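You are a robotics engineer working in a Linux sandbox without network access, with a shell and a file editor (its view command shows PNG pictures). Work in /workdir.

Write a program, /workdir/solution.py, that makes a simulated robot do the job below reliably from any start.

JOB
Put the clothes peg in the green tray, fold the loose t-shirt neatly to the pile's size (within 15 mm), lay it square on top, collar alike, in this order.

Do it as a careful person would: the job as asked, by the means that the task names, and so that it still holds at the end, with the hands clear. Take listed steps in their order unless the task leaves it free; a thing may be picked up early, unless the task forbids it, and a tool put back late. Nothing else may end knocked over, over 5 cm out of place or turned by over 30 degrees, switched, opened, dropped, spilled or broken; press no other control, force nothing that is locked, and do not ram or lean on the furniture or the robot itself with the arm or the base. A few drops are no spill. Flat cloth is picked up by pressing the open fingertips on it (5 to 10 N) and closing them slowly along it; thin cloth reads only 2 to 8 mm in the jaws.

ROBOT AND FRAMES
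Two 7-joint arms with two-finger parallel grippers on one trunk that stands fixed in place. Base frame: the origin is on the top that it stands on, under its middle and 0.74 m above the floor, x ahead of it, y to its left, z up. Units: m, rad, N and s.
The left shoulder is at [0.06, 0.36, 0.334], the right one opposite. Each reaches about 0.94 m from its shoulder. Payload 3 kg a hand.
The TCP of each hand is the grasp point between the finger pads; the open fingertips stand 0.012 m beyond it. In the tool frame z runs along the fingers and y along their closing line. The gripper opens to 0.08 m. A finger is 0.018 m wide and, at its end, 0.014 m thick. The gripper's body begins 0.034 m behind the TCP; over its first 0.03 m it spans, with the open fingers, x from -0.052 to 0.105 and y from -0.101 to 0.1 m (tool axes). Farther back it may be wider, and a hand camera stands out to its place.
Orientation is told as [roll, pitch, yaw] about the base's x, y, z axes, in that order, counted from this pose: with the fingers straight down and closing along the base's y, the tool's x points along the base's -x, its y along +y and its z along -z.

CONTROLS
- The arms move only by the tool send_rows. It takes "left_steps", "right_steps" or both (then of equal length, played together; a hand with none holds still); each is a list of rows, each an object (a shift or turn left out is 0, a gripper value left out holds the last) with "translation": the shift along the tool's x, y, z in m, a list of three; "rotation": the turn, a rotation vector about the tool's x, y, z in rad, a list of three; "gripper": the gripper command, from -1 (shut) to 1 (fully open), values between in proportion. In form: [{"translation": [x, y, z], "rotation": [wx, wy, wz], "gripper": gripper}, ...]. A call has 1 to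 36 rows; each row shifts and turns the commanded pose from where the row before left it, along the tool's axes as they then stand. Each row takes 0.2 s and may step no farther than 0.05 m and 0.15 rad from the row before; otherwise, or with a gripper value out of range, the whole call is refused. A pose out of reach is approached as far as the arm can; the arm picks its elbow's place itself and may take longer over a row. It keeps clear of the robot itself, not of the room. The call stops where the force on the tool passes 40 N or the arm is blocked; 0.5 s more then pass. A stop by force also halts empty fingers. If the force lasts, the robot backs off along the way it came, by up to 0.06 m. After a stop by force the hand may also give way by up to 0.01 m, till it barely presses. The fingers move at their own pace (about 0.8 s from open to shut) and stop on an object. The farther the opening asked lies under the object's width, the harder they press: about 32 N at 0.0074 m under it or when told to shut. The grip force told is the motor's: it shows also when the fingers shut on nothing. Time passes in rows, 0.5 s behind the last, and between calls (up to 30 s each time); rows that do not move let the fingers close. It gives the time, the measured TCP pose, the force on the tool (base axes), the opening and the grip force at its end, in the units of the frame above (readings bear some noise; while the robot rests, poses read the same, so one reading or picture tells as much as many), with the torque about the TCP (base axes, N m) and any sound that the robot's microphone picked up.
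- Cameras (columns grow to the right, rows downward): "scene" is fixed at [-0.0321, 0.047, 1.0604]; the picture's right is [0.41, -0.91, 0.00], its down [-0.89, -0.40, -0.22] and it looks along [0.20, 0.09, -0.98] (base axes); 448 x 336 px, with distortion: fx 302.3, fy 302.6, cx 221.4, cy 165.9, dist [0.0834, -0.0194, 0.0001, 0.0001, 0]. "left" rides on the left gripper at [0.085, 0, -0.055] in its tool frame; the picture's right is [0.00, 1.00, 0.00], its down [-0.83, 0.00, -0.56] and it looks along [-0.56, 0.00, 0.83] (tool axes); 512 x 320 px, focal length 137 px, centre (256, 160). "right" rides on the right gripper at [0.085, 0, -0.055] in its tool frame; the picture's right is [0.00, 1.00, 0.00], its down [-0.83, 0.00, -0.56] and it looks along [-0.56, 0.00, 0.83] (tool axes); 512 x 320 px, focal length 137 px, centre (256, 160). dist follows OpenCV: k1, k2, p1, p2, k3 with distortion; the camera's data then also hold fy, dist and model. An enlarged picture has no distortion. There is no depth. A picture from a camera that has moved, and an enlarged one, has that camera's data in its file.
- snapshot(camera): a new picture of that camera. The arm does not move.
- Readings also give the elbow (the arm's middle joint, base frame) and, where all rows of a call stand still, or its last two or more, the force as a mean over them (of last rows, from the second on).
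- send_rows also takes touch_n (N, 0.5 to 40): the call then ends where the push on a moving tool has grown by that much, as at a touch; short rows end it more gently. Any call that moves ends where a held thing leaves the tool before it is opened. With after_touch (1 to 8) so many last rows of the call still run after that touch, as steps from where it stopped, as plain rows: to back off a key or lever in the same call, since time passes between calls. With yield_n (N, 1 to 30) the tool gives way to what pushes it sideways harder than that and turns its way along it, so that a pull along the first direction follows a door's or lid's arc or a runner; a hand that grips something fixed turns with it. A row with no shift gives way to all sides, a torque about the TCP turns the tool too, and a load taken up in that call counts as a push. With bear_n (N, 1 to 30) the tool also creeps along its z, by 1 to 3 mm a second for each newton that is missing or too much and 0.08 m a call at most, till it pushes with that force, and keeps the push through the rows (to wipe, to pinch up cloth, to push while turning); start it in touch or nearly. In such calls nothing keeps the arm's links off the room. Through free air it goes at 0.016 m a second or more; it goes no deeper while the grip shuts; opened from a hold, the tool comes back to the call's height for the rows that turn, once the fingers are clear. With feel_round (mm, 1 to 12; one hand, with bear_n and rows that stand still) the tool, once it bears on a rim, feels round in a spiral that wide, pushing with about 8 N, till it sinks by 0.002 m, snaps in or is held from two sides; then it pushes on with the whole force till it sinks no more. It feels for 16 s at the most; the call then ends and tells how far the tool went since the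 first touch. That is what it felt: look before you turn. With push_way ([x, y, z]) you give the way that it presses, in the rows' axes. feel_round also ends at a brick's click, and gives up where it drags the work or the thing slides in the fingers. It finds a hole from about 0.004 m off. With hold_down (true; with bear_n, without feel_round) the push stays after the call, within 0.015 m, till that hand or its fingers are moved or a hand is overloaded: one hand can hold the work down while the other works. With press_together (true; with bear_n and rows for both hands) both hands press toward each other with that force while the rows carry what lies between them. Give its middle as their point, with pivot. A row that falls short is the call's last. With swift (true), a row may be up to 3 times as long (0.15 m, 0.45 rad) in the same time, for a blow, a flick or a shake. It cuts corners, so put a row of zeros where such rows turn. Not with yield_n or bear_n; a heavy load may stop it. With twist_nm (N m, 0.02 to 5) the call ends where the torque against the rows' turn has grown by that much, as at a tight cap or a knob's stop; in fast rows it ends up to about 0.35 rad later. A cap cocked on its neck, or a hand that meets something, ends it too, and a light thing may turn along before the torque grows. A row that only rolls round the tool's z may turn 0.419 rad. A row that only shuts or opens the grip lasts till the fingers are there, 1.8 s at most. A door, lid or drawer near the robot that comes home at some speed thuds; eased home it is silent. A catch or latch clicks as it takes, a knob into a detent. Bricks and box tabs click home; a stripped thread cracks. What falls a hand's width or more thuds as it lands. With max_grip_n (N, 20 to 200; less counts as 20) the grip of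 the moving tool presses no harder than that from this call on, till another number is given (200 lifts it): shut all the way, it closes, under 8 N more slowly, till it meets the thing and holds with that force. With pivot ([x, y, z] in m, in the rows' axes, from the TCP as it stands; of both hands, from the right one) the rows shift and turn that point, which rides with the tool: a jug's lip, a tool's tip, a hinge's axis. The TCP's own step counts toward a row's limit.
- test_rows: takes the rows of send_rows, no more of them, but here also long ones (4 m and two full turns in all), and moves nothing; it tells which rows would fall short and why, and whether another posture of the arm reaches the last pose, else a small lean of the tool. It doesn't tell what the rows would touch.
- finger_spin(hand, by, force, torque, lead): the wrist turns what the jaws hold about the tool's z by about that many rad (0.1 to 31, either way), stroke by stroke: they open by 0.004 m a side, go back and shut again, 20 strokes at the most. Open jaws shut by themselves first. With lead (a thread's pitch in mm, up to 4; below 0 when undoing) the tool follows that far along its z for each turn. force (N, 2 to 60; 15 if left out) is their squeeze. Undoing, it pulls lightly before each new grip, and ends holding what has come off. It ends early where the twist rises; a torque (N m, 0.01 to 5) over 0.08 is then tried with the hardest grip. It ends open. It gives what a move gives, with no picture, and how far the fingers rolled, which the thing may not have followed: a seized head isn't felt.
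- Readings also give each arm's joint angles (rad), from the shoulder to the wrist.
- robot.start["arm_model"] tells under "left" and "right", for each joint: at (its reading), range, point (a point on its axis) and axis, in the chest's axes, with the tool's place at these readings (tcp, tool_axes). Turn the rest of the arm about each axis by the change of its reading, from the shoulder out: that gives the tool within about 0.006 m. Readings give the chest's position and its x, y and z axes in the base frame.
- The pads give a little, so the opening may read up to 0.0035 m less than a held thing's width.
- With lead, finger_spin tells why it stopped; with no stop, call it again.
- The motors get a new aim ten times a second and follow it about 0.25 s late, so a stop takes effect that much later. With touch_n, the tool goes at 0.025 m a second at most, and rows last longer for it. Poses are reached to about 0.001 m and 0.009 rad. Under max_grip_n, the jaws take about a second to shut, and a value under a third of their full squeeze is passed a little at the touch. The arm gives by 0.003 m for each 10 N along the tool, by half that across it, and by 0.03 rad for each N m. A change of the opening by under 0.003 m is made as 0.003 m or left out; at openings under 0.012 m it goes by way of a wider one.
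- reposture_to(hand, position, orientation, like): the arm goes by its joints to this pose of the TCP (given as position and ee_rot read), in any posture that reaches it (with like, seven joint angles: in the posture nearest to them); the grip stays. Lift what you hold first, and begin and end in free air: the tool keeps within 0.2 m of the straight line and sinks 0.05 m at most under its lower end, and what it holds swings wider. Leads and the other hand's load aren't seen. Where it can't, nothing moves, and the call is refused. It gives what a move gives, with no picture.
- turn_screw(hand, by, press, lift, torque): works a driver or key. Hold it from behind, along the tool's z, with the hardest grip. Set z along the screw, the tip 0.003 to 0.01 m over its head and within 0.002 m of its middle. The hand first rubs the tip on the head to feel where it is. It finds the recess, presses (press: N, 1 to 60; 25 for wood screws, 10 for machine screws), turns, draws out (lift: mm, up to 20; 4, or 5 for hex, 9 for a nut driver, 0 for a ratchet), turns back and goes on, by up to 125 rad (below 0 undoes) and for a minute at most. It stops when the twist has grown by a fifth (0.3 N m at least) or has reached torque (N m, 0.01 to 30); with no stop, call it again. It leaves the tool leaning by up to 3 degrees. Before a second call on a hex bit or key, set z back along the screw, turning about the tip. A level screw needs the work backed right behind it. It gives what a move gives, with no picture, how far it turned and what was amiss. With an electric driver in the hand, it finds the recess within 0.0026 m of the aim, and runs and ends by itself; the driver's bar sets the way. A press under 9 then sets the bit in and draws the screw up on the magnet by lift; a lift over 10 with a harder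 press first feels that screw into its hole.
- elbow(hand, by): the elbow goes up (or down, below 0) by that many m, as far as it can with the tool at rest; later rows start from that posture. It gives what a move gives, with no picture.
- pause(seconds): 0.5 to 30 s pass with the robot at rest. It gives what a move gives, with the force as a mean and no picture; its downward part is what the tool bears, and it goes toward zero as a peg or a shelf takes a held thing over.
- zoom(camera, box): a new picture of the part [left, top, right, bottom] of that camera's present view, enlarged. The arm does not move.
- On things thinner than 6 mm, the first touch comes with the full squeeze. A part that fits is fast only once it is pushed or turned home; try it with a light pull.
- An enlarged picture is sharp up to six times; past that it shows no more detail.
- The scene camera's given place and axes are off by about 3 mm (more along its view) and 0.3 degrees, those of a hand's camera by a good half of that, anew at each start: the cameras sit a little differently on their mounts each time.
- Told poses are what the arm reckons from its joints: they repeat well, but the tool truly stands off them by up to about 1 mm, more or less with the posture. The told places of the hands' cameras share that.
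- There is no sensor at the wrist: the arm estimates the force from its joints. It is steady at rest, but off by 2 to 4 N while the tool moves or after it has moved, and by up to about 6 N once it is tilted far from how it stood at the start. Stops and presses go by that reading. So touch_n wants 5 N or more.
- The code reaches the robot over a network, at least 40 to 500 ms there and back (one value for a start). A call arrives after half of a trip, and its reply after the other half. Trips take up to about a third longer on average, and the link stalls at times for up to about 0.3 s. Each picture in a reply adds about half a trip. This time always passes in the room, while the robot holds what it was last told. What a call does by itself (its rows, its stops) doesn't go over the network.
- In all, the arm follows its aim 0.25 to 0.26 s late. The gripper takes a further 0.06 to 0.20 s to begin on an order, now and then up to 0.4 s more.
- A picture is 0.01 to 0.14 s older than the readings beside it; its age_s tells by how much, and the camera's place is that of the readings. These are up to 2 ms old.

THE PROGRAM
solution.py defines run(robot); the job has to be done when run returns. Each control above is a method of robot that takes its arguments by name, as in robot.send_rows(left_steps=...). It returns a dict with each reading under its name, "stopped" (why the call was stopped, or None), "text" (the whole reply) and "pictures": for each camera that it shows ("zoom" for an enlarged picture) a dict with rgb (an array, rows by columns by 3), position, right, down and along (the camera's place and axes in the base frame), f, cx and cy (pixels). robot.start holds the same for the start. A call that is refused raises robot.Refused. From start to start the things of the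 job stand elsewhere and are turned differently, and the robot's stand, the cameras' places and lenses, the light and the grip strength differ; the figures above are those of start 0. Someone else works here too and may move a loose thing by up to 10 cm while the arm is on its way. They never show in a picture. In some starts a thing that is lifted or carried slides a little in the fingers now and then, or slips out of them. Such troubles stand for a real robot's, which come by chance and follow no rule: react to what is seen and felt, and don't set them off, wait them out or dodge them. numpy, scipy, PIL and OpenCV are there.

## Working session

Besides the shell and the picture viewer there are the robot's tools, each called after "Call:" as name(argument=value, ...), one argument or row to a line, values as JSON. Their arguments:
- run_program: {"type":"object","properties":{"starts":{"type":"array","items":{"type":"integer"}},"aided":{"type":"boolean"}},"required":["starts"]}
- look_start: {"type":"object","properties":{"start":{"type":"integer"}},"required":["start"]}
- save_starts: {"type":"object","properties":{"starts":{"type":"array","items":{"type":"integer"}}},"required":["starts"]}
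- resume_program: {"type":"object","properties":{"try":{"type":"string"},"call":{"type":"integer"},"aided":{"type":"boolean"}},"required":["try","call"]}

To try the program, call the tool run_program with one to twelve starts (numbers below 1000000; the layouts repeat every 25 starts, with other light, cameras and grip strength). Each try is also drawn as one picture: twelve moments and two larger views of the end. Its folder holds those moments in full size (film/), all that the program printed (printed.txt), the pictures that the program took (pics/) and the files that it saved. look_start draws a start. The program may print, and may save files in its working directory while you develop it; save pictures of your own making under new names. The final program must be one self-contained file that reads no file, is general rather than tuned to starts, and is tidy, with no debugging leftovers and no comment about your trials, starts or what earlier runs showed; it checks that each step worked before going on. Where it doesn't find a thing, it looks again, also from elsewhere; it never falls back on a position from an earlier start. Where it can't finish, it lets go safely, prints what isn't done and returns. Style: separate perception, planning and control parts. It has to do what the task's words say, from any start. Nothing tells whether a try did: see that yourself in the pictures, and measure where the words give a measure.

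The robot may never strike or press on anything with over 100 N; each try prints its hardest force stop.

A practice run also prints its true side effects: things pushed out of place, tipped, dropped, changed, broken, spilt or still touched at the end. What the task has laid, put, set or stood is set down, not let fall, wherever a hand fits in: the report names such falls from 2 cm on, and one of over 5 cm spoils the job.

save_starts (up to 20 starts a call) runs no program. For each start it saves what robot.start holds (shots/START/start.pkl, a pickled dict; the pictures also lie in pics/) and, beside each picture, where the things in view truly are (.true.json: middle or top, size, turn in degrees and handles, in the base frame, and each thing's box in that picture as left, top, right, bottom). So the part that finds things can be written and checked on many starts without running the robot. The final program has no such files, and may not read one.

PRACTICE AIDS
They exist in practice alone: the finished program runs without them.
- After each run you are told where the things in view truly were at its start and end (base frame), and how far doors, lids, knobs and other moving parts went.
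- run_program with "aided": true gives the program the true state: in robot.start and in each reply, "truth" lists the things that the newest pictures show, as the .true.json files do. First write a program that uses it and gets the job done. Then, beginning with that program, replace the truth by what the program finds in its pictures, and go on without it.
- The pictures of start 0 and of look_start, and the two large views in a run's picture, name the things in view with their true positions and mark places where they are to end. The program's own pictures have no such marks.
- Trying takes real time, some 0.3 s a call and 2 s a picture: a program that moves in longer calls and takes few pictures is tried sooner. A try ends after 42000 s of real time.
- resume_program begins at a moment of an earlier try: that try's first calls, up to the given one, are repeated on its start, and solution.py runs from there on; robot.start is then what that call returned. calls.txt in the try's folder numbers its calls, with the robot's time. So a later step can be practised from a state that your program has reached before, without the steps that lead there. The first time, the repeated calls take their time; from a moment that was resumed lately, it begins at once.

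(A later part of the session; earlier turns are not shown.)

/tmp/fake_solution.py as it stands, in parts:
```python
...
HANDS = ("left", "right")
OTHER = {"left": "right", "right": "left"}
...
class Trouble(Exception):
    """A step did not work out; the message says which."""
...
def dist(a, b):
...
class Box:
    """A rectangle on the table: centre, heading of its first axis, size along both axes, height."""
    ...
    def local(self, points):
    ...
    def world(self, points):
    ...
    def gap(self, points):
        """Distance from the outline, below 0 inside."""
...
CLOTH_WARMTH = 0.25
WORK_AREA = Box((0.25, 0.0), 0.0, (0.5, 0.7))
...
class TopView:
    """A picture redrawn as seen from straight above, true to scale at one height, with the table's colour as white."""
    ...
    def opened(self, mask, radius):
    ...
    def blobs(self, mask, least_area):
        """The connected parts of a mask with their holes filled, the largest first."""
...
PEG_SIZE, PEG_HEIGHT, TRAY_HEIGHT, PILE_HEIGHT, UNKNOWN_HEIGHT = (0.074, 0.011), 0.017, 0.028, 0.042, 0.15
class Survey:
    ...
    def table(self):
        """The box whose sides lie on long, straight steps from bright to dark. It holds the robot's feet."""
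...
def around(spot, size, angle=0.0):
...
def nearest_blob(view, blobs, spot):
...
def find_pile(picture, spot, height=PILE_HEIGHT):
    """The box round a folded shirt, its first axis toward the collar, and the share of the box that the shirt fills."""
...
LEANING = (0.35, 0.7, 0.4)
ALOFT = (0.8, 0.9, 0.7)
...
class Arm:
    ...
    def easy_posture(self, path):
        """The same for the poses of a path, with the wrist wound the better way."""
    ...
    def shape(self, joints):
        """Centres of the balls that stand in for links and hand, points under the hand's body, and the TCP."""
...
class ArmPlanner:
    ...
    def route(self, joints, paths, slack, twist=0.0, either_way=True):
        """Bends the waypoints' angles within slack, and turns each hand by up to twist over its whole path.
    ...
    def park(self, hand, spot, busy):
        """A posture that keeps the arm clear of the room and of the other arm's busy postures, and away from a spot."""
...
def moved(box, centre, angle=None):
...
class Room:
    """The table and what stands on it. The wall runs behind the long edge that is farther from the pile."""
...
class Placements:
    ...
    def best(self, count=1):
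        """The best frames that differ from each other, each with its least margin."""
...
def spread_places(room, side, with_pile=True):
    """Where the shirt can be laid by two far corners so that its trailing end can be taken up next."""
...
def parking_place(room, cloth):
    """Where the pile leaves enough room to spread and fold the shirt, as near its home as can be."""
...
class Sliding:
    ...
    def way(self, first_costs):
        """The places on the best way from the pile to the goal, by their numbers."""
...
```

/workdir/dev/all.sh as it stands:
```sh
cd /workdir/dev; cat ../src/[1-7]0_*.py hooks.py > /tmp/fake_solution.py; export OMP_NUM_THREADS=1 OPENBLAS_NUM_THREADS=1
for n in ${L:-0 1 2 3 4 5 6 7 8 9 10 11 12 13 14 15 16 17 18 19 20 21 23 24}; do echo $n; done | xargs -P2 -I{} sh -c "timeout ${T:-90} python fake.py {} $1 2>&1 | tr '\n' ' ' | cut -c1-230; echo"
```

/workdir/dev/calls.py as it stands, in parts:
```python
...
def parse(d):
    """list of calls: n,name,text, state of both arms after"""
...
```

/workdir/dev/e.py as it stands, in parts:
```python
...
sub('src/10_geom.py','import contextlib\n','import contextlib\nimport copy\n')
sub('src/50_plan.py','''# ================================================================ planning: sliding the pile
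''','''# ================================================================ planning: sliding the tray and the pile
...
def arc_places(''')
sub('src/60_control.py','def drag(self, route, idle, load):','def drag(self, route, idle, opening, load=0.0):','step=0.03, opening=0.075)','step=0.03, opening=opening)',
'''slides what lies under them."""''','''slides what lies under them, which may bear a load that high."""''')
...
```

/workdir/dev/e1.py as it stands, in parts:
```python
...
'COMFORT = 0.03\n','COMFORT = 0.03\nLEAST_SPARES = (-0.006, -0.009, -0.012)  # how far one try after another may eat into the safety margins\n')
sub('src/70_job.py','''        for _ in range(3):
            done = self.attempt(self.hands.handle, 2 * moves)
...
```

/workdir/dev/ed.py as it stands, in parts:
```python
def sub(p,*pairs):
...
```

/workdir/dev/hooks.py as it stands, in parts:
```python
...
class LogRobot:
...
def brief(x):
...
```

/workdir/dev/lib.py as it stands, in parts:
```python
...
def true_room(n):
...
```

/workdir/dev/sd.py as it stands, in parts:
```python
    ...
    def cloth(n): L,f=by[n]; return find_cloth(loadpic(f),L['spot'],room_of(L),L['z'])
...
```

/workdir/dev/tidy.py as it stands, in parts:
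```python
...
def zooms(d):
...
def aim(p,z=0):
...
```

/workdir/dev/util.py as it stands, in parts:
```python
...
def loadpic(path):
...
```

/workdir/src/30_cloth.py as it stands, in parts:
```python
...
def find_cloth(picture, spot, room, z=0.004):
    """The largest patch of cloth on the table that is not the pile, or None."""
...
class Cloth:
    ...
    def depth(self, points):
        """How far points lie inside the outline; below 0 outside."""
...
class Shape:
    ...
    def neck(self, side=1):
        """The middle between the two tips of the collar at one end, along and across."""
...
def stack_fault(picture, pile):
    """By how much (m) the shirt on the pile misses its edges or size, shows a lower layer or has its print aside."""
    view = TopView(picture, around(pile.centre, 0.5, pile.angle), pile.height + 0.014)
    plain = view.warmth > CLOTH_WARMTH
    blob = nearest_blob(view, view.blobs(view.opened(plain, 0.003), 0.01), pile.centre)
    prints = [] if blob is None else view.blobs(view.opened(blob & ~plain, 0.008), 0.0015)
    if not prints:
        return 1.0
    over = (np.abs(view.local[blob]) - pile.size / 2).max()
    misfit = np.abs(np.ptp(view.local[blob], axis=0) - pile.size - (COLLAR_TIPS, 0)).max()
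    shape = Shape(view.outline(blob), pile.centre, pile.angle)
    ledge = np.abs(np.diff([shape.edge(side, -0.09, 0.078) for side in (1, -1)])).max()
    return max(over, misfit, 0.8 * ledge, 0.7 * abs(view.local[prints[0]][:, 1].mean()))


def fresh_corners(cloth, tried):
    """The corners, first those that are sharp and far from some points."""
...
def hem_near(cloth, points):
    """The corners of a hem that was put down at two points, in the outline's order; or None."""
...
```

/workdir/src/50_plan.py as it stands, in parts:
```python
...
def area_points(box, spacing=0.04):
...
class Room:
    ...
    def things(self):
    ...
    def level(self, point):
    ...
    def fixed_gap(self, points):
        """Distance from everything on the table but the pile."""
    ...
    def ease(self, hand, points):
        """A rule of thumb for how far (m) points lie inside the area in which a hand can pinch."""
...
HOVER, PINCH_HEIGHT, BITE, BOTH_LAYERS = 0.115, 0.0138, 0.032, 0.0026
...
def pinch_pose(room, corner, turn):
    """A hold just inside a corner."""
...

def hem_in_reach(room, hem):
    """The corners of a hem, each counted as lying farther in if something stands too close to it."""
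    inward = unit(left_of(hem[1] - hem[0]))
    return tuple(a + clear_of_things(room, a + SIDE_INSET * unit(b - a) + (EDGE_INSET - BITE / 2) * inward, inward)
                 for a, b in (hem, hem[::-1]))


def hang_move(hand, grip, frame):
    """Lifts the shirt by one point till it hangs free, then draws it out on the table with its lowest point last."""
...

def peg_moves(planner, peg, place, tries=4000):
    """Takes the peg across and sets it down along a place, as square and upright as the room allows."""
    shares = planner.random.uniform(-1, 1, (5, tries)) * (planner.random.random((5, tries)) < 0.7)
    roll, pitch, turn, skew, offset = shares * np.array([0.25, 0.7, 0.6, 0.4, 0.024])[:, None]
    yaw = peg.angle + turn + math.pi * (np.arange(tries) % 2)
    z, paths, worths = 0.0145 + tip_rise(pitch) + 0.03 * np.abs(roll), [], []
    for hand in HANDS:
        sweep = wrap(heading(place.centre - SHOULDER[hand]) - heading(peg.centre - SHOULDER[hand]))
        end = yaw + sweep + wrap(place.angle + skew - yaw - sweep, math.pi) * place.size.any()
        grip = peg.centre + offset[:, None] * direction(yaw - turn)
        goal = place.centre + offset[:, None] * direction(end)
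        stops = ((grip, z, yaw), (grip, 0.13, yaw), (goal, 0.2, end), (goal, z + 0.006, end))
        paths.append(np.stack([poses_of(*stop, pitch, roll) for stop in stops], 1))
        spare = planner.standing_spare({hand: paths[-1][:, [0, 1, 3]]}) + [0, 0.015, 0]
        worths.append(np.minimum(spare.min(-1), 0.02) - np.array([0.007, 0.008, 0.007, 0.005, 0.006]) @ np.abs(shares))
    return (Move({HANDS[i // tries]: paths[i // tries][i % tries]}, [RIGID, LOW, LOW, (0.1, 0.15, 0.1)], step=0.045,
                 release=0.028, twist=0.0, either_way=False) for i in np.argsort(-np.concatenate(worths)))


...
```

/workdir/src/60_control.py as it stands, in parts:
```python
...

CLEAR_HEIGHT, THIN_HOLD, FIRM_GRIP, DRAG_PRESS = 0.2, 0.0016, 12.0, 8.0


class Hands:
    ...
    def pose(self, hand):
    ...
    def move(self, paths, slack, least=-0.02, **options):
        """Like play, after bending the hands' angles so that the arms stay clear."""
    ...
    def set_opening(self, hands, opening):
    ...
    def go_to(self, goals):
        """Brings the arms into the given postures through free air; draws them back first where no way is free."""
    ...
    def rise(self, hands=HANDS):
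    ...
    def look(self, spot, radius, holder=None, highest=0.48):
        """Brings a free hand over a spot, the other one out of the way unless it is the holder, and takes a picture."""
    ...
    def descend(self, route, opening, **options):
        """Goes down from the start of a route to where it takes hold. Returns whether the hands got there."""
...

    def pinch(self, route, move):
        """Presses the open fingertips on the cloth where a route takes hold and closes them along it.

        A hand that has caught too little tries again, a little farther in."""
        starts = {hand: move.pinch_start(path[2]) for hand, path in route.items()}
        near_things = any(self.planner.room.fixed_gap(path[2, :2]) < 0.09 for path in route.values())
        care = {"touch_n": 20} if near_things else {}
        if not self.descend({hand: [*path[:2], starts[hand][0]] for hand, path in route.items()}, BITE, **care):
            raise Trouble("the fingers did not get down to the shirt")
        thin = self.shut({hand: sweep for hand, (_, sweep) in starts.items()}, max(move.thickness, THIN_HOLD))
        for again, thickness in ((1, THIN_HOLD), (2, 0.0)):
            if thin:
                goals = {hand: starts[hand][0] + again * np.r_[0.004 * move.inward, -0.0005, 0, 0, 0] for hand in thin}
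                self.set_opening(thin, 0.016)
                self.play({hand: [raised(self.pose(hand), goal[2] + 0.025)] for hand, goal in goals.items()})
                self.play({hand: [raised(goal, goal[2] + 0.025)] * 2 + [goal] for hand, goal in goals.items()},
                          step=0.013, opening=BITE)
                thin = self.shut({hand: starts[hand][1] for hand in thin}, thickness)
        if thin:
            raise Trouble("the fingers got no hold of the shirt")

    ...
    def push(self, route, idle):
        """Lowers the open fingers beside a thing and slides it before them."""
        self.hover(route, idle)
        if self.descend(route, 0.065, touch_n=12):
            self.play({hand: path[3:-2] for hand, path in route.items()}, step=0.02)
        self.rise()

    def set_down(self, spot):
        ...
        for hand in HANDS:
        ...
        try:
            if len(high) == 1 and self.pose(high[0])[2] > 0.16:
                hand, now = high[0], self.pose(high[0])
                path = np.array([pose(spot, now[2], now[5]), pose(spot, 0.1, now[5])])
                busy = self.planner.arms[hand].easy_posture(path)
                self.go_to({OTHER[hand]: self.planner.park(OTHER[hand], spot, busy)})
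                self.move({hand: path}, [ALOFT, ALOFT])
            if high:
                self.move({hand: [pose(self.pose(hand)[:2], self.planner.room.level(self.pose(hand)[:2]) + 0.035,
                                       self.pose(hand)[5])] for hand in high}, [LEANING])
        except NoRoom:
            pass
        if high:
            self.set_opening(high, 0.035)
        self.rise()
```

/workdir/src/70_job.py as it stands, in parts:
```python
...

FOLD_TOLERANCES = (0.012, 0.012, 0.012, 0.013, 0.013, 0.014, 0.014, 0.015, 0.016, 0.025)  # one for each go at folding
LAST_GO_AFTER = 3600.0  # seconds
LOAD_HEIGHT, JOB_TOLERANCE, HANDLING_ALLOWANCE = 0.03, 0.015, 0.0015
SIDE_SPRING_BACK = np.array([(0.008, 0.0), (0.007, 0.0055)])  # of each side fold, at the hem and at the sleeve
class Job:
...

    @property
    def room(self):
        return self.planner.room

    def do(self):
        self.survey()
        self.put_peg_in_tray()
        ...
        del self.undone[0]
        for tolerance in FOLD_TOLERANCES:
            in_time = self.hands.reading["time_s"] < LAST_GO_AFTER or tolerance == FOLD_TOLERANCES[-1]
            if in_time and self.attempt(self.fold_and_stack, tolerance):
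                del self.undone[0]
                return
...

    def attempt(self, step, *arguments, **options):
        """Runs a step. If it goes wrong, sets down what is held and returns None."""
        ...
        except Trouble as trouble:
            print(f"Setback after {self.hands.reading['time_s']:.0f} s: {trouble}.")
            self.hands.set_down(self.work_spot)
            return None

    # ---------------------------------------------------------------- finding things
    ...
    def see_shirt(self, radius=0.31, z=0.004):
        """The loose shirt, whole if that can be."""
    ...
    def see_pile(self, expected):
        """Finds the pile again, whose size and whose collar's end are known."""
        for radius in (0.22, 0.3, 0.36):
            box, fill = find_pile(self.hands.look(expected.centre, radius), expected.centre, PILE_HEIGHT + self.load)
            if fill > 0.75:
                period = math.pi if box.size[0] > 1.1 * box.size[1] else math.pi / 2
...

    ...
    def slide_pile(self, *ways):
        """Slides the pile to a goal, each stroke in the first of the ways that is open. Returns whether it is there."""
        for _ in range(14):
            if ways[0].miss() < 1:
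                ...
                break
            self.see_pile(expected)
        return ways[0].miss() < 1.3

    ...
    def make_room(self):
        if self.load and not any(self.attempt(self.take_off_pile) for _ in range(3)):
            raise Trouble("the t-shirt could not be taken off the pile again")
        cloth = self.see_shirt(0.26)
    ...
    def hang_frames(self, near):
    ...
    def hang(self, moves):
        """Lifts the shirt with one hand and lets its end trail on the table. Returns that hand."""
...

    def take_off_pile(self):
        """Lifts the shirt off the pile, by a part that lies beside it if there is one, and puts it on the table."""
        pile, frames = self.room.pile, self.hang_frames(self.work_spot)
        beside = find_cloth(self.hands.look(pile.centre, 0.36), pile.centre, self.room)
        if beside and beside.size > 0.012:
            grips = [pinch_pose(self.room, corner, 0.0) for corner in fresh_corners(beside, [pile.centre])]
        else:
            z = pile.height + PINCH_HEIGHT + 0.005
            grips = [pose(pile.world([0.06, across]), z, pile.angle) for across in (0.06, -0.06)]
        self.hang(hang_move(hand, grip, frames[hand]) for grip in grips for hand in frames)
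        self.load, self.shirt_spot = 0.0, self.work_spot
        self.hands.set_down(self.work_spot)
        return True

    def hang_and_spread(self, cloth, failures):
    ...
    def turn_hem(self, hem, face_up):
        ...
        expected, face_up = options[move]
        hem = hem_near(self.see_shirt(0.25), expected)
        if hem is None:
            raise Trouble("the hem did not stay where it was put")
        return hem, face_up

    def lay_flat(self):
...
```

```bash
cd /workdir/dev; export OMP_NUM_THREADS=1; python - <<'E'
from ed import sub
sub('src/30_cloth.py','''shows a lower layer or has its print aside."""''','''shows a lower layer or has its middle aside."""''',
'''    return max(over, misfit, 0.8 * ledge, 0.7 * abs(view.local[prints[0]][:, 1].mean()))''',
'''    return max(over, misfit, 0.8 * ledge, 0.7 * abs(view.local[prints[0]][:, 1].mean()), 0.6 * abs(shape.neck()[1]))''')
sub('src/50_plan.py','''def hem_in_reach(room, hem):''','''def grips_at_pile(room, beside):
    """Holds on a shirt that lies on the pile: first on the part that lies beside it, if any, then on its top."""
    corners = fresh_corners(beside, [room.pile.centre]) if beside else []
    spots = room.pile.world(np.array([(0.06, 0.06), (0.06, -0.06), (-0.06, 0.06), (-0.06, -0.06), (0, 0)]))
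    return ([pinch_pose(room, corner, 0.0) for corner in corners[:3] if room.pile.gap(corner.point) > 0.045]
            + [pose(spot, room.pile.height + PINCH_HEIGHT + 0.003, room.pile.angle) for spot in spots])


def hem_in_reach(room, hem):''',
'''def peg_moves(planner''','''def heap_place(room, near):
    """A spot near another one where the shirt can be let down in a heap, clear of the pile and the other things."""
    spots = area_points(WORK_AREA, 0.02)
    margins = [-room.table.gap(spots) - 0.09, room.fixed_gap(spots) - 0.1, room.pile.gap(spots) - 0.13,
               *[room.ease(hand, spots) for hand in HANDS]]
    return spots[np.argmax(np.minimum(np.min(margins, 0), 0.02) - 0.05 * dist(spots, near))]


def peg_moves(planner''')
sub('src/60_control.py','''CLEAR_HEIGHT, THIN_HOLD, FIRM_GRIP, DRAG_PRESS = 0.2, 0.0016, 12.0, 8.0
''','''CLEAR_HEIGHT, THIN_HOLD, THICKEST_HEAP = 0.2, 0.0016, 0.02
FIRM_GRIP, DRAG_PRESS, MOST_PUSH = 12.0, 8.0, 20.0
''','''        near_things = any(self.planner.room.fixed_gap(path[2, :2]) < 0.09 for path in route.values())
        care = {"touch_n": 20} if near_things else {}
        if not self.descend({hand: [*path[:2], starts[hand][0]] for hand, path in route.items()}, BITE, **care):
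            raise''','''        down = self.descend({hand: [*route[hand][:2], starts[hand][0]] for hand in route}, BITE, touch_n=MOST_PUSH)
        if not down and not all(self.rests_on_heap(hand, start) for hand, (start, _) in starts.items()):
            raise''','''                          step=0.013, opening=BITE)''','''                          step=0.013, opening=BITE, touch_n=MOST_PUSH)''',
'''    def pinch(self, route, move):''','''    def rests_on_heap(self, hand, goal):
        """Whether nothing but thick cloth can have stopped a hand short of its goal."""
        return dist(self.pose(hand)[:3], goal[:3]) < THICKEST_HEAP and self.planner.room.fixed_gap(goal[:2]) > 0.07

    def pinch(self, route, move):''',
'''for hand, path in route.items()}, step=0.02)
        self.rise()''','''for hand, path in route.items()}, step=0.02, touch_n=MOST_PUSH)
        self.rise()''',
'''        try:
            if len(high) == 1 and self.pose(high[0])[2] > 0.16:
                hand, now = high[0], self.pose(high[0])
                path = np.array([pose(spot, now[2], now[5]), pose(spot, 0.1, now[5])])
                busy = self.planner.arms[hand].easy_posture(path)
                self.go_to({OTHER[hand]: self.planner.park(OTHER[hand], spot, busy)})
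                self.move({hand: path}, [ALOFT, ALOFT])
            if high:
                self.move({hand: [pose(self.pose(hand)[:2], self.planner.room.level(self.pose(hand)[:2]) + 0.035,
                                       self.pose(hand)[5])] for hand in high}, [LEANING])
        except NoRoom:
            pass
        if high:
            self.set_opening(high, 0.035)
''','''        if len(high) == 1 and self.pose(high[0])[2] > 0.16:
            hand, now = high[0], self.pose(high[0])
            path = np.array([pose(spot, now[2], now[5]), pose(spot, 0.1, now[5])])
            busy = self.planner.arms[hand].easy_posture(path)
            with contextlib.suppress(NoRoom):
                self.go_to({OTHER[hand]: self.planner.park(OTHER[hand], spot, busy)})
                self.move({hand: path}, [ALOFT, ALOFT])
        if high:
            with contextlib.suppress(NoRoom):
                self.move({hand: [pose(self.pose(hand)[:2], self.planner.room.level(self.pose(hand)[:2]) + 0.035,
                                       self.pose(hand)[5])] for hand in high}, [LEANING])
            self.set_opening(high, 0.035)
''')
sub('src/70_job.py','''FOLD_TOLERANCES = (0.012, 0.012, 0.012, 0.013, 0.013, 0.014, 0.014, 0.015, 0.016, 0.025)  # one for each go at folding
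LAST_GO_AFTER = 3600.0  # seconds
''','''TIMES, FOLD_TOLERANCES = (1400, 3700, 4500), (0.012, 0.015, 0.025)  # with time, a less exact fold is worth going on with
''','''        for tolerance in FOLD_TOLERANCES:
            in_time = self.hands.reading["time_s"] < LAST_GO_AFTER or tolerance == FOLD_TOLERANCES[-1]
            if in_time and self.attempt(self.fold_and_stack, tolerance):
''','''        while self.time < TIMES[-1]:
            if self.attempt(self.fold_and_stack, np.interp(self.time, TIMES, FOLD_TOLERANCES)):
''','''    def do(self):
''','''    @property
    def time(self):
        return self.hands.reading["time_s"] - self.robot.start["time_s"]

    def do(self):
''','''            print(f"Setback after {self.hands.reading['time_s']:.0f} s: {trouble}.")
            self.hands.set_down(self.work_spot)
            return None
''','''            print(f"Setback after {self.time:.0f} s: {trouble}.")
            self.set_down()
            return None

    def set_down(self):
        """Sets down what the hands hold. Returns where that goes if it hangs high."""
        spot = heap_place(self.room, self.work_spot)
        self.hands.set_down(spot)
        return spot
''','''        """Finds the pile again, whose size and whose collar's end are known."""
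        for radius in (0.22, 0.3, 0.36):
            box, fill = find_pile(self.hands.look(expected.centre, radius), expected.centre, PILE_HEIGHT + self.load)
''','''        """Finds the pile again, where it is expected or where it was; its size and its collar's end are known."""
        for place, radius in ((expected, 0.22), (expected, 0.3), (self.room.pile, 0.26), (expected, 0.36)):
            box, fill = find_pile(self.hands.look(place.centre, radius), place.centre, PILE_HEIGHT + self.load)
''','''        """Slides the pile to a goal, each stroke in the first of the ways that is open. Returns whether it is there."""
''','''        """Slides the pile to a goal in the first of the ways that is open and works. Returns whether it is there."""
''','''            self.see_pile(expected)
        return ways''','''            before = self.room.pile.centre
            if dist(self.see_pile(expected).centre, before) < 0.2 * dist(expected.centre, before) - 0.005:
                ways = ways[::-1]
        return ways''','''        if self.load and not any(self.attempt(self.take_off_pile) for _ in range(3)):
''','''        if self.load and not any(self.attempt(self.take_off_pile, failures) for failures in range(8)):
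''','''    def take_off_pile(self):
        """Lifts the shirt off the pile, by a part that lies beside it if there is one, and puts it on the table."""
        pile, frames = self.room.pile, self.hang_frames(self.work_spot)
        beside = find_cloth(self.hands.look(pile.centre, 0.36), pile.centre, self.room)
        if beside and beside.size > 0.012:
            grips = [pinch_pose(self.room, corner, 0.0) for corner in fresh_corners(beside, [pile.centre])]
        else:
            z = pile.height + PINCH_HEIGHT + 0.005
            grips = [pose(pile.world([0.06, across]), z, pile.angle) for across in (0.06, -0.06)]
        self.hang(hang_move(hand, grip, frames[hand]) for grip in grips for hand in frames)
        self.load, self.shirt_spot = 0.0, self.work_spot
        self.hands.set_down(self.work_spot)
        return True
''','''    def take_off_pile(self, failures):
        """Lifts the shirt off the pile, by another part after each failure, and puts it on the table."""
        pile, frames = self.room.pile, self.hang_frames(self.work_spot)
        grips = grips_at_pile(self.room, find_cloth(self.hands.look(pile.centre, 0.36), pile.centre, self.room))
        self.hang(hang_move(hand, grip, frames[hand]) for grip in grips[failures % len(grips):] for hand in frames)
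        self.load, self.shirt_spot = 0.0, self.set_down()
        self.attempt(self.see_pile, pile)
        return True
''','''        hem = hem_near(self.see_shirt(0.25), expected)
        if hem is None:
            raise Trouble("the hem did not stay where it was put")
        return hem, face_up
''','''        cloth = self.see_shirt(0.25)
        hem = hem_near(cloth, expected)
        if hem is None:
            raise Trouble("the hem did not stay where it was put")
        return hem, face_up or cloth.shows_print
''','''            self.hands.set_down(self.work_spot)
            if not any''','''            self.set_down()
            if not any''')
E
cat ../src/[1-7]0_*.py | awk 'length>120'; cat > pa.py <<'E'
from tidy import *
for d in sorted(glob.glob('/workdir/runs/06[89]_start*')):
    out=[]
    for n,t,f in zooms(d):
        h=json.load(open(f[:-4]+'.json'))['position'][2]
        if abs(h-0.394)<0.006 or (0.30<h<0.325 and t>150):
            q=loadpic(f); z=0.014 if h>0.35 else 0.056; v=TopView(q,around(aim(q),.5),z); pl=v.warmth>CLOTH_WARMTH; bl=nearest_blob(v,v.blobs(v.opened(pl,.003),.01),aim(q))
            pr=[] if bl is None else v.blobs(v.opened(bl&~pl,.008),.0005)
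            if pr: out.append(f"{'p' if h>0.35 else 'S'}{t:.0f}:{pr[0].sum()*v.step**2*1e4:.0f}")
    print(d[-3:],*out)
E
python pa.py; sed -n 30,80p hooks.py | cut -c1-220; cat mk.sh
```

```text
TIMES, FOLD_TOLERANCES = (1400, 3700, 4500), (0.012, 0.015, 0.025)  # with time, a less exact fold is worth going on with
500 p1752:37 S1836:41
501 p835:29 S950:33 p1437:29 p1800:30 S1906:36 S2471:36
502 p550:35 S621:38
503 p2272:31 S2342:33
504 p1441:23 S1540:29
505 p1036:28 S1111:32 p1691:27 S1773:32 p2567:34 S2639:37
506 p392:37 S478:40
507 p371:33 S472:38
508 p349:34 S438:36
509 p452:34 p1423:32 S1498:38 p2107:33 S2190:36
510 p1770:28 S1890:35
511 p343:37 p1142:35 S1228:34
513 p351:30 S426:36
514 p303:32 S375:38
515 p341:34 S438:39
516 p386:31
517 p483:32 p1052:35 S1128:36
518 p724:26 S820:36
519 p555:30 S634:34 p1643:36 S1725:37
520 p1148:34 S1226:35
521 p374:33 S456:36
522 p978:34 S1065:33
523 p1594:33 S1700:38
524 p533:31 p1626:34 S1734:38 p2428:36 S2539:40
            if len(truth_of(r,'folded orange t-shirt'))==2: STATE['both']=sorted(truth_of(r,'folded orange t-shirt'),key=lambda c:c['centre'][2])
            for c in sorted(truth_of(r,'folded orange t-shirt'),key=lambda c:c['centre'][2])[-1:]:
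                if c['centre'][2]>0.02: STATE['tp']=c
            for c in truth_of(r,'orange t-shirt')[:1]:
                STATE['truth']=c
                if name=='zoom': w('    TRUTH',c)
            return r
        return call
def brief(x):
    if isinstance(x,Box): return f'Box({x.centre},{math.degrees(x.angle):.0f},{x.size})'
    if isinstance(x,Cloth): return f'Cloth({x.centre},area {x.size:.3f},print {x.shows_print},whole {x.whole})'
    if isinstance(x,Shape): return f'Shape({brief(x.frame)})'
    if isinstance(x,np.ndarray) and x.size>8: return ''
    if isinstance(x,Corner): return f'Corner({x.point},{x.angle:.1f})'
    if isinstance(x,(list,tuple)): return '('+','.join(map(brief,x[:4]))+')'
    if isinstance(x,dict) or callable(x) or isinstance(x,(Job,Hands,Room)) or hasattr(x,'__next__'): return ''
    if isinstance(x,Move): return 'Move'
    return f'{x:.3f}' if isinstance(x,float) else str(x)
def traced(f,enter=True):
    def g(*a,**k):
        if enter: log('>',f.__name__,*map(brief,a))
        try: r=f(*a,**k)
        except Trouble as e: log('!',f.__name__,e); raise
        if r is not None or not enter: log('<',f.__name__,brief(r))
        return r
    return g
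for _n in 'carry_peg drag_pile hang_and_spread spread_by lay_by_hem fold_and_stack take_off_pile return_pile'.split(): setattr(Job,_n,traced(getattr(Job,_n)))
_sp=Job.see_pile
def see_pile(s,e):
    r=_sp(s,e); b=STATE.get('both')
    if b: log('shear',((np.array(b[1]['centre'][:2])-b[0]['centre'][:2])@turn_2d(s.room.pile.angle)*1000).round(),round(wrap(b[1]['yaw']-b[0]['yaw'],90)),'miss',round(dist(r.centre,e.centre)*1000),round(math.degrees(wrap
    return r
Job.see_pile=see_pile
for _n in 'see_pile peg_is_in_tray peg_in lay_flat'.split(): setattr(Job,_n,traced(getattr(Job,_n),False))
_way=Sliding.way; _ns=Sliding.next_stroke
def _w(s,*a): r=_way(s,*a); STATE['way']=r; STATE['ways']+=1; return r
def _nxt(s):
    STATE['ways']=0; t=time.process_time()
    try: r=_ns(s)
    except NoRoom: log('NO WAY',STATE['ways'],s.place(s.room.pile),s.place(s.goal)); raise
    log('way',STATE['ways'],'%.1fs'%(time.process_time()-t),list(r[1]),(s.places[STATE['way']]*[1000,1000,57.3]).round().astype(int).tolist()); return r
Sliding.way=_w; Sliding.next_stroke=_nxt
Hands.set_down=traced(Hands.set_down); Workplace.rehearsed=traced(Workplace.rehearsed,False)
for _n in 'parking_place strip_fault package_fault stack_fault'.split(): globals()[_n]=traced(globals()[_n],False)
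_find_cloth=find_cloth
def find_cloth(picture,spot,room,z=0.004):
    c=_find_cloth(picture,spot,room,z); job=STATE['job']
    STATE['looks'].append(dict(n=STATE['n'],spot=spot,z=z,truth=STATE['truth'],boxes={k:vars(getattr(room,k)).copy() for k in ('table','pile','pile_home','tray')},others=[vars(b) for b in room.others],work_spot=job.work_
    pickle.dump(STATE['looks'],open('looks.pkl','wb')); log('cloth',brief(c),'hem',c and brief(c.hem()))
    return c
_flat=lies_flat
cd /workdir; cat src/[1-7]0_*.py dev/hooks.py $1 > solution.py
```

```bash
cd /workdir/dev; export OMP_NUM_THREADS=1; python - <<'E'
from ed import sub
sub('src/70_job.py',"  # with time, a less exact fold is worth going on with","  # later on, a rougher fold is stacked and checked",
'''        while self.time < TIMES[-1]:
            if self.attempt(self.fold_and_stack, np.interp(self.time, TIMES, FOLD_TOLERANCES)):
''','''        for _ in range(20):
            tolerance = np.interp(self.time, TIMES, FOLD_TOLERANCES)
            if self.time < TIMES[-1] and self.attempt(self.fold_and_stack, tolerance):
''')
E
cat ../src/[1-7]0_*.py | awk 'length>120'; tail -22 hooks.py | cut -c1-240; cat > x9.py <<'E'
from tidy import *
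d='/workdir/runs/069_start516'; Z={n:f for n,t,f in zooms(d)}; room=true_room(16)
b,f=find_pile(loadpic(Z[215]),np.array([0.4,0.21])); room.pile=moved(room.pile,b.centre,b.angle)
for k in ('table','pile_home','pile','tray'): x=getattr(room,k); print(k,f'Box({x.centre.round(4).tolist()},{x.angle:.4f},{x.size.round(4).tolist()},{x.height})')
x=room.others[0]; print(f'Box({x.centre.round(4).tolist()},{x.angle:.4f},{x.size.round(4).tolist()},{x.height})')
c=find_cloth(loadpic(Z[237]),room.pile.centre,room); print(c.size); G=grips_at_pile(room,c)
for g in G: print(g,room.pile.gap(g[:2]).round(3),c.depth(g[:2]).round(3))
w=spread_places(room,1,False).best()[0][0].world([0.16,0]); h=heap_place(room,w); print(w,room.pile.gap(w),h,room.pile.gap(h),room.table.gap(h),room.fixed_gap(h))
for n in (0,3,5,15,20,21,23,24):
    room=true_room(n); w=spread_places(room,1,False).best()[0][0].world([0.16,0]); h=heap_place(room,w); print(n,w,h,np.array([room.pile.gap(h),room.table.gap(h),room.fixed_gap(h),room.ease('left',h),room.ease('right',h)]))
E
python x9.py
```

```text
_sf=stack_fault
def true_pile(pile):
    c=STATE.get('tp')
    return Box(c['centre'][:2],pile.angle+wrap(math.radians(c['yaw'])-pile.angle,math.pi/2),(0.229,0.189),0.042) if c else pile
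def tr(pile,tag=''):
    if not STATE['truth']: return
    t=STATE['truth']; mm=lambda a:(np.array(a)*1000).round().astype(int).tolist(); loc=lambda P:mm(np.c_[pile.local(np.array(P)[:,:2]),np.array(P)[:,2]])
    log('  truth',tag,'bodies',[(mm(pile.local(c['centre'][:2])),round(math.degrees(wrap(math.radians(c['yaw'])-pile.angle,math.pi/2)),1)) for c in STATE.get('both',[])],'pts',loc(t['own_corners']+[t['neck']]),t['top_z'],t['lies_open'])
def stack_fault(pic,pile):
    tr(pile)
    t=STATE['truth']; tp=true_pile(pile); mm=lambda a:(np.array(a)*1000).round().astype(int); STATE['looks'].append({**STATE['looks'][-1],'n':STATE['n'],'truth':t,'stage':'stack','spot':pile.centre,'z':0.056,'true_pile':vars(tp).copy(),'box
    if t: log('  final',mm(tp.local(np.array(t['own_corners']+[t['neck']])[:,:2])).tolist(),'z',mm(t['neck'][2]),'rect',mm(tp.local(np.array(t['corners'])[:,:2])).tolist(),t['top_z'],t['lies_open'],'pile err',mm(tp.local(pile.centre)),round
    return _sf(pic,pile)
def peek(job,hand,spot,offset,z,yaw,r=0.08):
    p=pose(np.array(spot)+offset,z,yaw); job.hands.rise(); job.hands.go_to({OTHER[hand]:job.planner.park(OTHER[hand],np.array(spot)),hand:job.planner.arms[hand].posture(p)})
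    return job.hands.picture(hand,np.array(spot),r)
def use_true_room(job):
    sys.path.insert(0,'/workdir/dev'); from truthroom import truth_room
    r=truth_room(startno()); a=heading(r['along'])
    table=Box(r['along']*(r['s0']+r['s1'])/2+r['back']*(r['front_t']+r['back_t']+0.015)/2,a,(r['s1']-r['s0'],r['back_t']+0.015-r['front_t']))
    job.planner.room=Room(table,Box(r['pile']['centre'][:2],math.radians(r['pile']['yaw']+90),(0.229,0.189),0.042),Box(r['tray']['centre'][:2],math.radians(r['tray']['yaw']),(0.13,0.10),0.028),[Box(r['sign'],a,(0.21,0.117),0.134)])
    job.work_spot=job.shirt_spot=np.array(r['heap']['centre'][:2])
table Box([0.2807, 0.2921],0.7854,[1.45, 0.77],0.0)
pile_home Box([0.608, 0.354],2.0595,[0.229, 0.189],0.042)
pile Box([0.4269, 0.2056],-2.0836,[0.229, 0.189],0.042)
tray Box([0.393, 0.509],0.6981,[0.13, 0.1],0.028)
Box([0.362, 0.727],0.7854,[0.21, 0.117],0.134)
0.007944
[0.353 0.045 0.014 0.    0.    1.393] 0.062 0.015
[ 0.45   0.124  0.059  0.     0.    -2.084] -0.034 -0.072
[ 0.345  0.183  0.059  0.     0.    -2.084] -0.034 -0.072
[ 0.509  0.228  0.059  0.     0.    -2.084] -0.035 -0.192
[ 0.404  0.287  0.059  0.     0.    -2.084] -0.034 -0.192
[ 0.427  0.206  0.059  0.     0.    -2.084] -0.094 -0.132
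[0.343 0.157] -0.030883093951253146 [ 0.26 -0.01] 0.15527971869678958 -0.18598719394654237 0.2151922366251538
0 [0.323 0.157] [0.28 0.15] [ 0.15  -0.284  0.207  0.104  0.104]
3 [0.383 0.137] [0.36 0.13] [ 0.155 -0.214  0.186  0.178  0.178]
5 [0.4  0.34] [0.4  0.25] [ 0.16  -0.22   0.272  0.157  0.102]
15 [ 0.383 -0.097] [ 0.38 -0.09] [ 0.392 -0.288  0.239  0.219  0.219]
20 [0.343 0.157] [0.32 0.13] [ 0.154 -0.242  0.262  0.147  0.147]
21 [ 0.403 -0.097] [ 0.4  -0.09] [ 0.395 -0.274  0.301  0.234  0.234]
23 [ 0.34  -0.061] [ 0.34 -0.07] [ 0.21  -0.303  0.235  0.203  0.203]
24 [0.303 0.083] [0.3  0.09] [ 0.381 -0.218  0.268  0.161  0.161]
```

```bash
cd /workdir; grep -n "def run" -A14 dev/hooks.py | cut -c1-200; cat > dev/t10.py <<'E'

def run(robot):
    job=Job(LogRobot(robot)); STATE['job']=job
    room=job.planner.room=Room(Box([0.2807,0.2921],0.7854,[1.45,0.77]),Box([0.608,0.354],2.0595,[0.229,0.189],0.042),Box([0.393,0.509],0.6981,[0.13,0.1],0.028),[Box([0.362,0.727],0.7854,[0.21,0.117],0.134)])
    room.pile=Box([0.4269,0.2056],-2.0836,[0.229,0.189],0.042); job.work_spot=job.shirt_spot=np.array([0.343,0.157]); job.load=LOAD_HEIGHT; job.tray_home=room.tray
    print('off',any(job.attempt(job.take_off_pile,k) for k in range(8)),job.time)
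    c=job.see_shirt(0.26); print(brief(c),'gap to pile',room.pile.gap(c.outline).min(),brief(room.pile),'park',brief(parking_place(room,c.outline)))
    print('pushed',job.attempt(job.slide_pile,*[way(job.planner,room.pile_home,(0.024,0.24),c.outline) for way in (Pushing,Dragging)]),job.time)
E
sh dev/mk.sh dev/t10.py
```

```text
109:def run(robot):
110-    if 'arm_model' not in robot.start: robot.start['arm_model']=pickle.load(open(f'/workdir/shots/{startno()%25}/start.pkl','rb'))['arm_model']
111-    robot=LogRobot(robot); job=STATE['job']=Job(robot)
112-    try: experiment(job)
113-    except (Trouble,robot.Refused) as e: log('GAVE UP',e); print('Not done',job.undone,e)
114-    except Exception: log(traceback.format_exc()); print('CRASH'); return
115-    job.finish(); log('END')
116-def experiment(job): job.do()
117-_move=Hands.move
118-def _m(s,paths,slack,**k):
119-    try: return _move(s,paths,slack,**k)
120-    except NoRoom:
121-        P={h:np.array([s.pose(h),*p]) for h,p in paths.items()}; c=steps_needed(P.values(),0.07,0.35)
122-        sp=s.planner.rehearse(s.joints(),{h:cut(p[None],c) for h,p in P.items()})[0]; log('NOROOM',sp.min(0),sp.argmin(0),P); raise
123-Hands.move=_m
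```

Call:
resume_program(
  try="069_start516",
  call=235,
)

```text
start 516: the program ran to its end; ended at 714 s after 81 calls; force stops 0; side effects: none; picture: runs/070_start516/film.png
truly, at the start (base frame, m): clothes peg middle [0.126, 0.032, 0.007], turned 113.0 degrees; green tray top [0.393, 0.509, 0.004], turned 130.0 degrees; orange t-shirt middle [0.379, 0.208, 0.022], its own corners (two of the hem, then the upper outer ends) [[0.434, 0.201, 0.003], [0.372, 0.205, 0.002], [0.383, 0.278, 0.001], [0.356, 0.087, 0.002]], the middle of its top edge [0.321, 0.202, 0.002], 22% lying open; green tray middle [0.393, 0.509, 0.014], turned 40.0 degrees; price sign middle [0.362, 0.727, 0.067], turned 45.0 degrees; folded orange t-shirt middle [0.608, 0.354, 0.031], turned 28.0 degrees; folded orange t-shirt middle [0.61, 0.365, 0.01], turned 25.0 degrees
truly, at the end (base frame, m): clothes peg middle [0.393, 0.507, 0.011], turned -161.0 degrees; green tray top [0.393, 0.509, 0.004], turned 130.0 degrees; orange t-shirt middle [0.273, -0.029, 0.023], its own corners (two of the hem, then the upper outer ends) [[0.262, 0.037, 0.002], [0.176, -0.012, 0.002], [0.326, -0.009, 0.008], [0.267, 0.068, 0.001]], the middle of its top edge [0.253, -0.042, 0.034], 20% lying open; folded orange t-shirt middle [0.6, 0.371, 0.031], turned 28.0 degrees; folded orange t-shirt middle [0.597, 0.379, 0.01], turned 25.0 degrees
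off True 47.19999999999999
Cloth([ 0.267 -0.035],area 0.029,print False,whole True) gap to pile 0.07528957249014288 Box([0.427 0.206],-119,[0.229 0.189]) park Box([0.636 0.354],118,[0.229 0.189])
pushed True 220.00000000000006
```

```bash
cd /workdir; grep -c STOPPED runs/070_start516/calllog.txt; grep "way" runs/070_start516/log.txt | cut -c1-150; cat src/[1-7]0_*.py > solution.py; mkdir -p old/src_071; cp src/*.py old/src_071/; cd dev; L="12 23" T=500 sh all.sh; cd ..; cat src/[1-7]0_*.py | cmp - solution.py; awk 'length>120' solution.py; grep -n "open(\|pickle\|import " solution.py; python - <<'E'
import ast,builtins,re
src=open('/workdir/solution.py').read(); t=ast.parse(src)
names={n.id for n in ast.walk(t) if isinstance(n,ast.Name) and isinstance(n.ctx,ast.Load)}
defs={n.id for n in ast.walk(t) if isinstance(n,ast.Name) and isinstance(n.ctx,ast.Store)}|{n.name for n in ast.walk(t) if isinstance(n,(ast.FunctionDef,ast.ClassDef))}|{a.arg for a in ast.walk(t) if isinstance(a,ast.arg)}|{(a.asname or a.name) for a in ast.walk(t) if isinstance(a,ast.alias)}|{n.name for n in ast.walk(t) if isinstance(n,ast.ExceptHandler)}
print('undefined',names-defs-set(dir(builtins))); print('unused',[d for d in defs if d and len(re.findall(r'\b'+d+r'\b',src))<2])
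E
```

```text
0
[23 28m] way 3 0.2s ['right'] [[580, 351, 186], [514, 195, 150], [608, 354, 118]]
[33 28m] way 5 0.0s ['left'] [[504, 157, 151], [608, 354, 124]]
[43 29m] way 1 0.0s ['left'] [[663, 290, 127], [608, 354, 118]]
[53 29m] way 51 0.2s ['left'] [[574, 167, 140], [493, 249, 125], [608, 354, 118]]
[61 30m] way 1 0.0s ['left'] [[468, 279, 132], [608, 354, 118]]
[71 30m] way 1 0.0s ['right'] [[608, 354, 118]]
12 calls 244 cpu 48 pile off 0.014 1 tray 0.015 shirt [-0.001  0.   ] [0.232 0.179] peg True 

23 calls 273 cpu 161 pile off 0.014 2 tray 0.012 shirt [-0.002 -0.   ] [0.23  0.178] peg True 

9:import collections
10:import contextlib
11:import copy
12:import functools
13:import heapq
14:import itertools
15:import math
17:import cv2
18:import numpy as np
19:from scipy import ndimage
20:from scipy.spatial.transform import Rotation
undefined set()
unused ['run']
```

```bash
cd /workdir; grep "way\|see_pile" runs/070_start516/log.txt | cut -c1-150; grep -c "as was asked" runs/070_start516/calllog.txt; grep -B1 "0.020[0-9]\]\|0.021[0-9]\]" runs/070_start516/calllog.txt | grep -v '^--' | cut -c1-120 | head -30
```

```text
[20 28m] < see_pile Box([0.427 0.206],-119,[0.225 0.194])
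[23 28m] way 3 0.2s ['right'] [[580, 351, 186], [514, 195, 150], [608, 354, 118]]
[33 28m] < see_pile Box([0.589 0.356],-157,[0.227 0.191])
[33 28m] way 5 0.0s ['left'] [[504, 157, 151], [608, 354, 124]]
[43 29m] < see_pile Box([0.571 0.112],157,[0.23  0.189])
[43 29m] way 1 0.0s ['left'] [[663, 290, 127], [608, 354, 118]]
[53 29m] < see_pile Box([0.684 0.256],128,[0.228 0.185])
[53 29m] way 51 0.2s ['left'] [[574, 167, 140], [493, 249, 125], [608, 354, 118]]
[61 30m] < see_pile Box([0.582 0.154],145,[0.227 0.186])
[61 30m] way 1 0.0s ['left'] [[468, 279, 132], [608, 354, 118]]
[71 30m] < see_pile Box([0.457 0.262],136,[0.226 0.185])
[71 30m] way 1 0.0s ['right'] [[608, 354, 118]]
[81 30m] < see_pile Box([0.599 0.369],119,[0.227 0.185])
0
#27 send_rows 3 cpu 0.0 real 3.6s t=559.3
    right p=[0.3218, 0.0781, 0.0201] rot=[0.004, 0.401, -2.077] F=[0.8, 0.3, 2.9] w=0.0655 g=0.0 J=[1.196, 0.597, -0.264
#28 send_rows 21 cpu 0.0 real 20.9s t=574.2
    right p=[0.4315, 0.3651, 0.0205] rot=[-0.007, 0.402, -3.045] F=[-0.3, 0.8, 1.4] w=0.0655 g=0.1 J=[1.333, 1.283, -0.3
#56 send_rows 3 cpu 0.0 real 1.5s t=643.0
    left p=[0.7924, 0.3485, 0.0201] rot=[-0.004, 0.398, 0.66] F=[0.5, -1.5, 0.3] w=0.0648 g=0.0 J=[-0.054, 1.44, 0.021, 
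```

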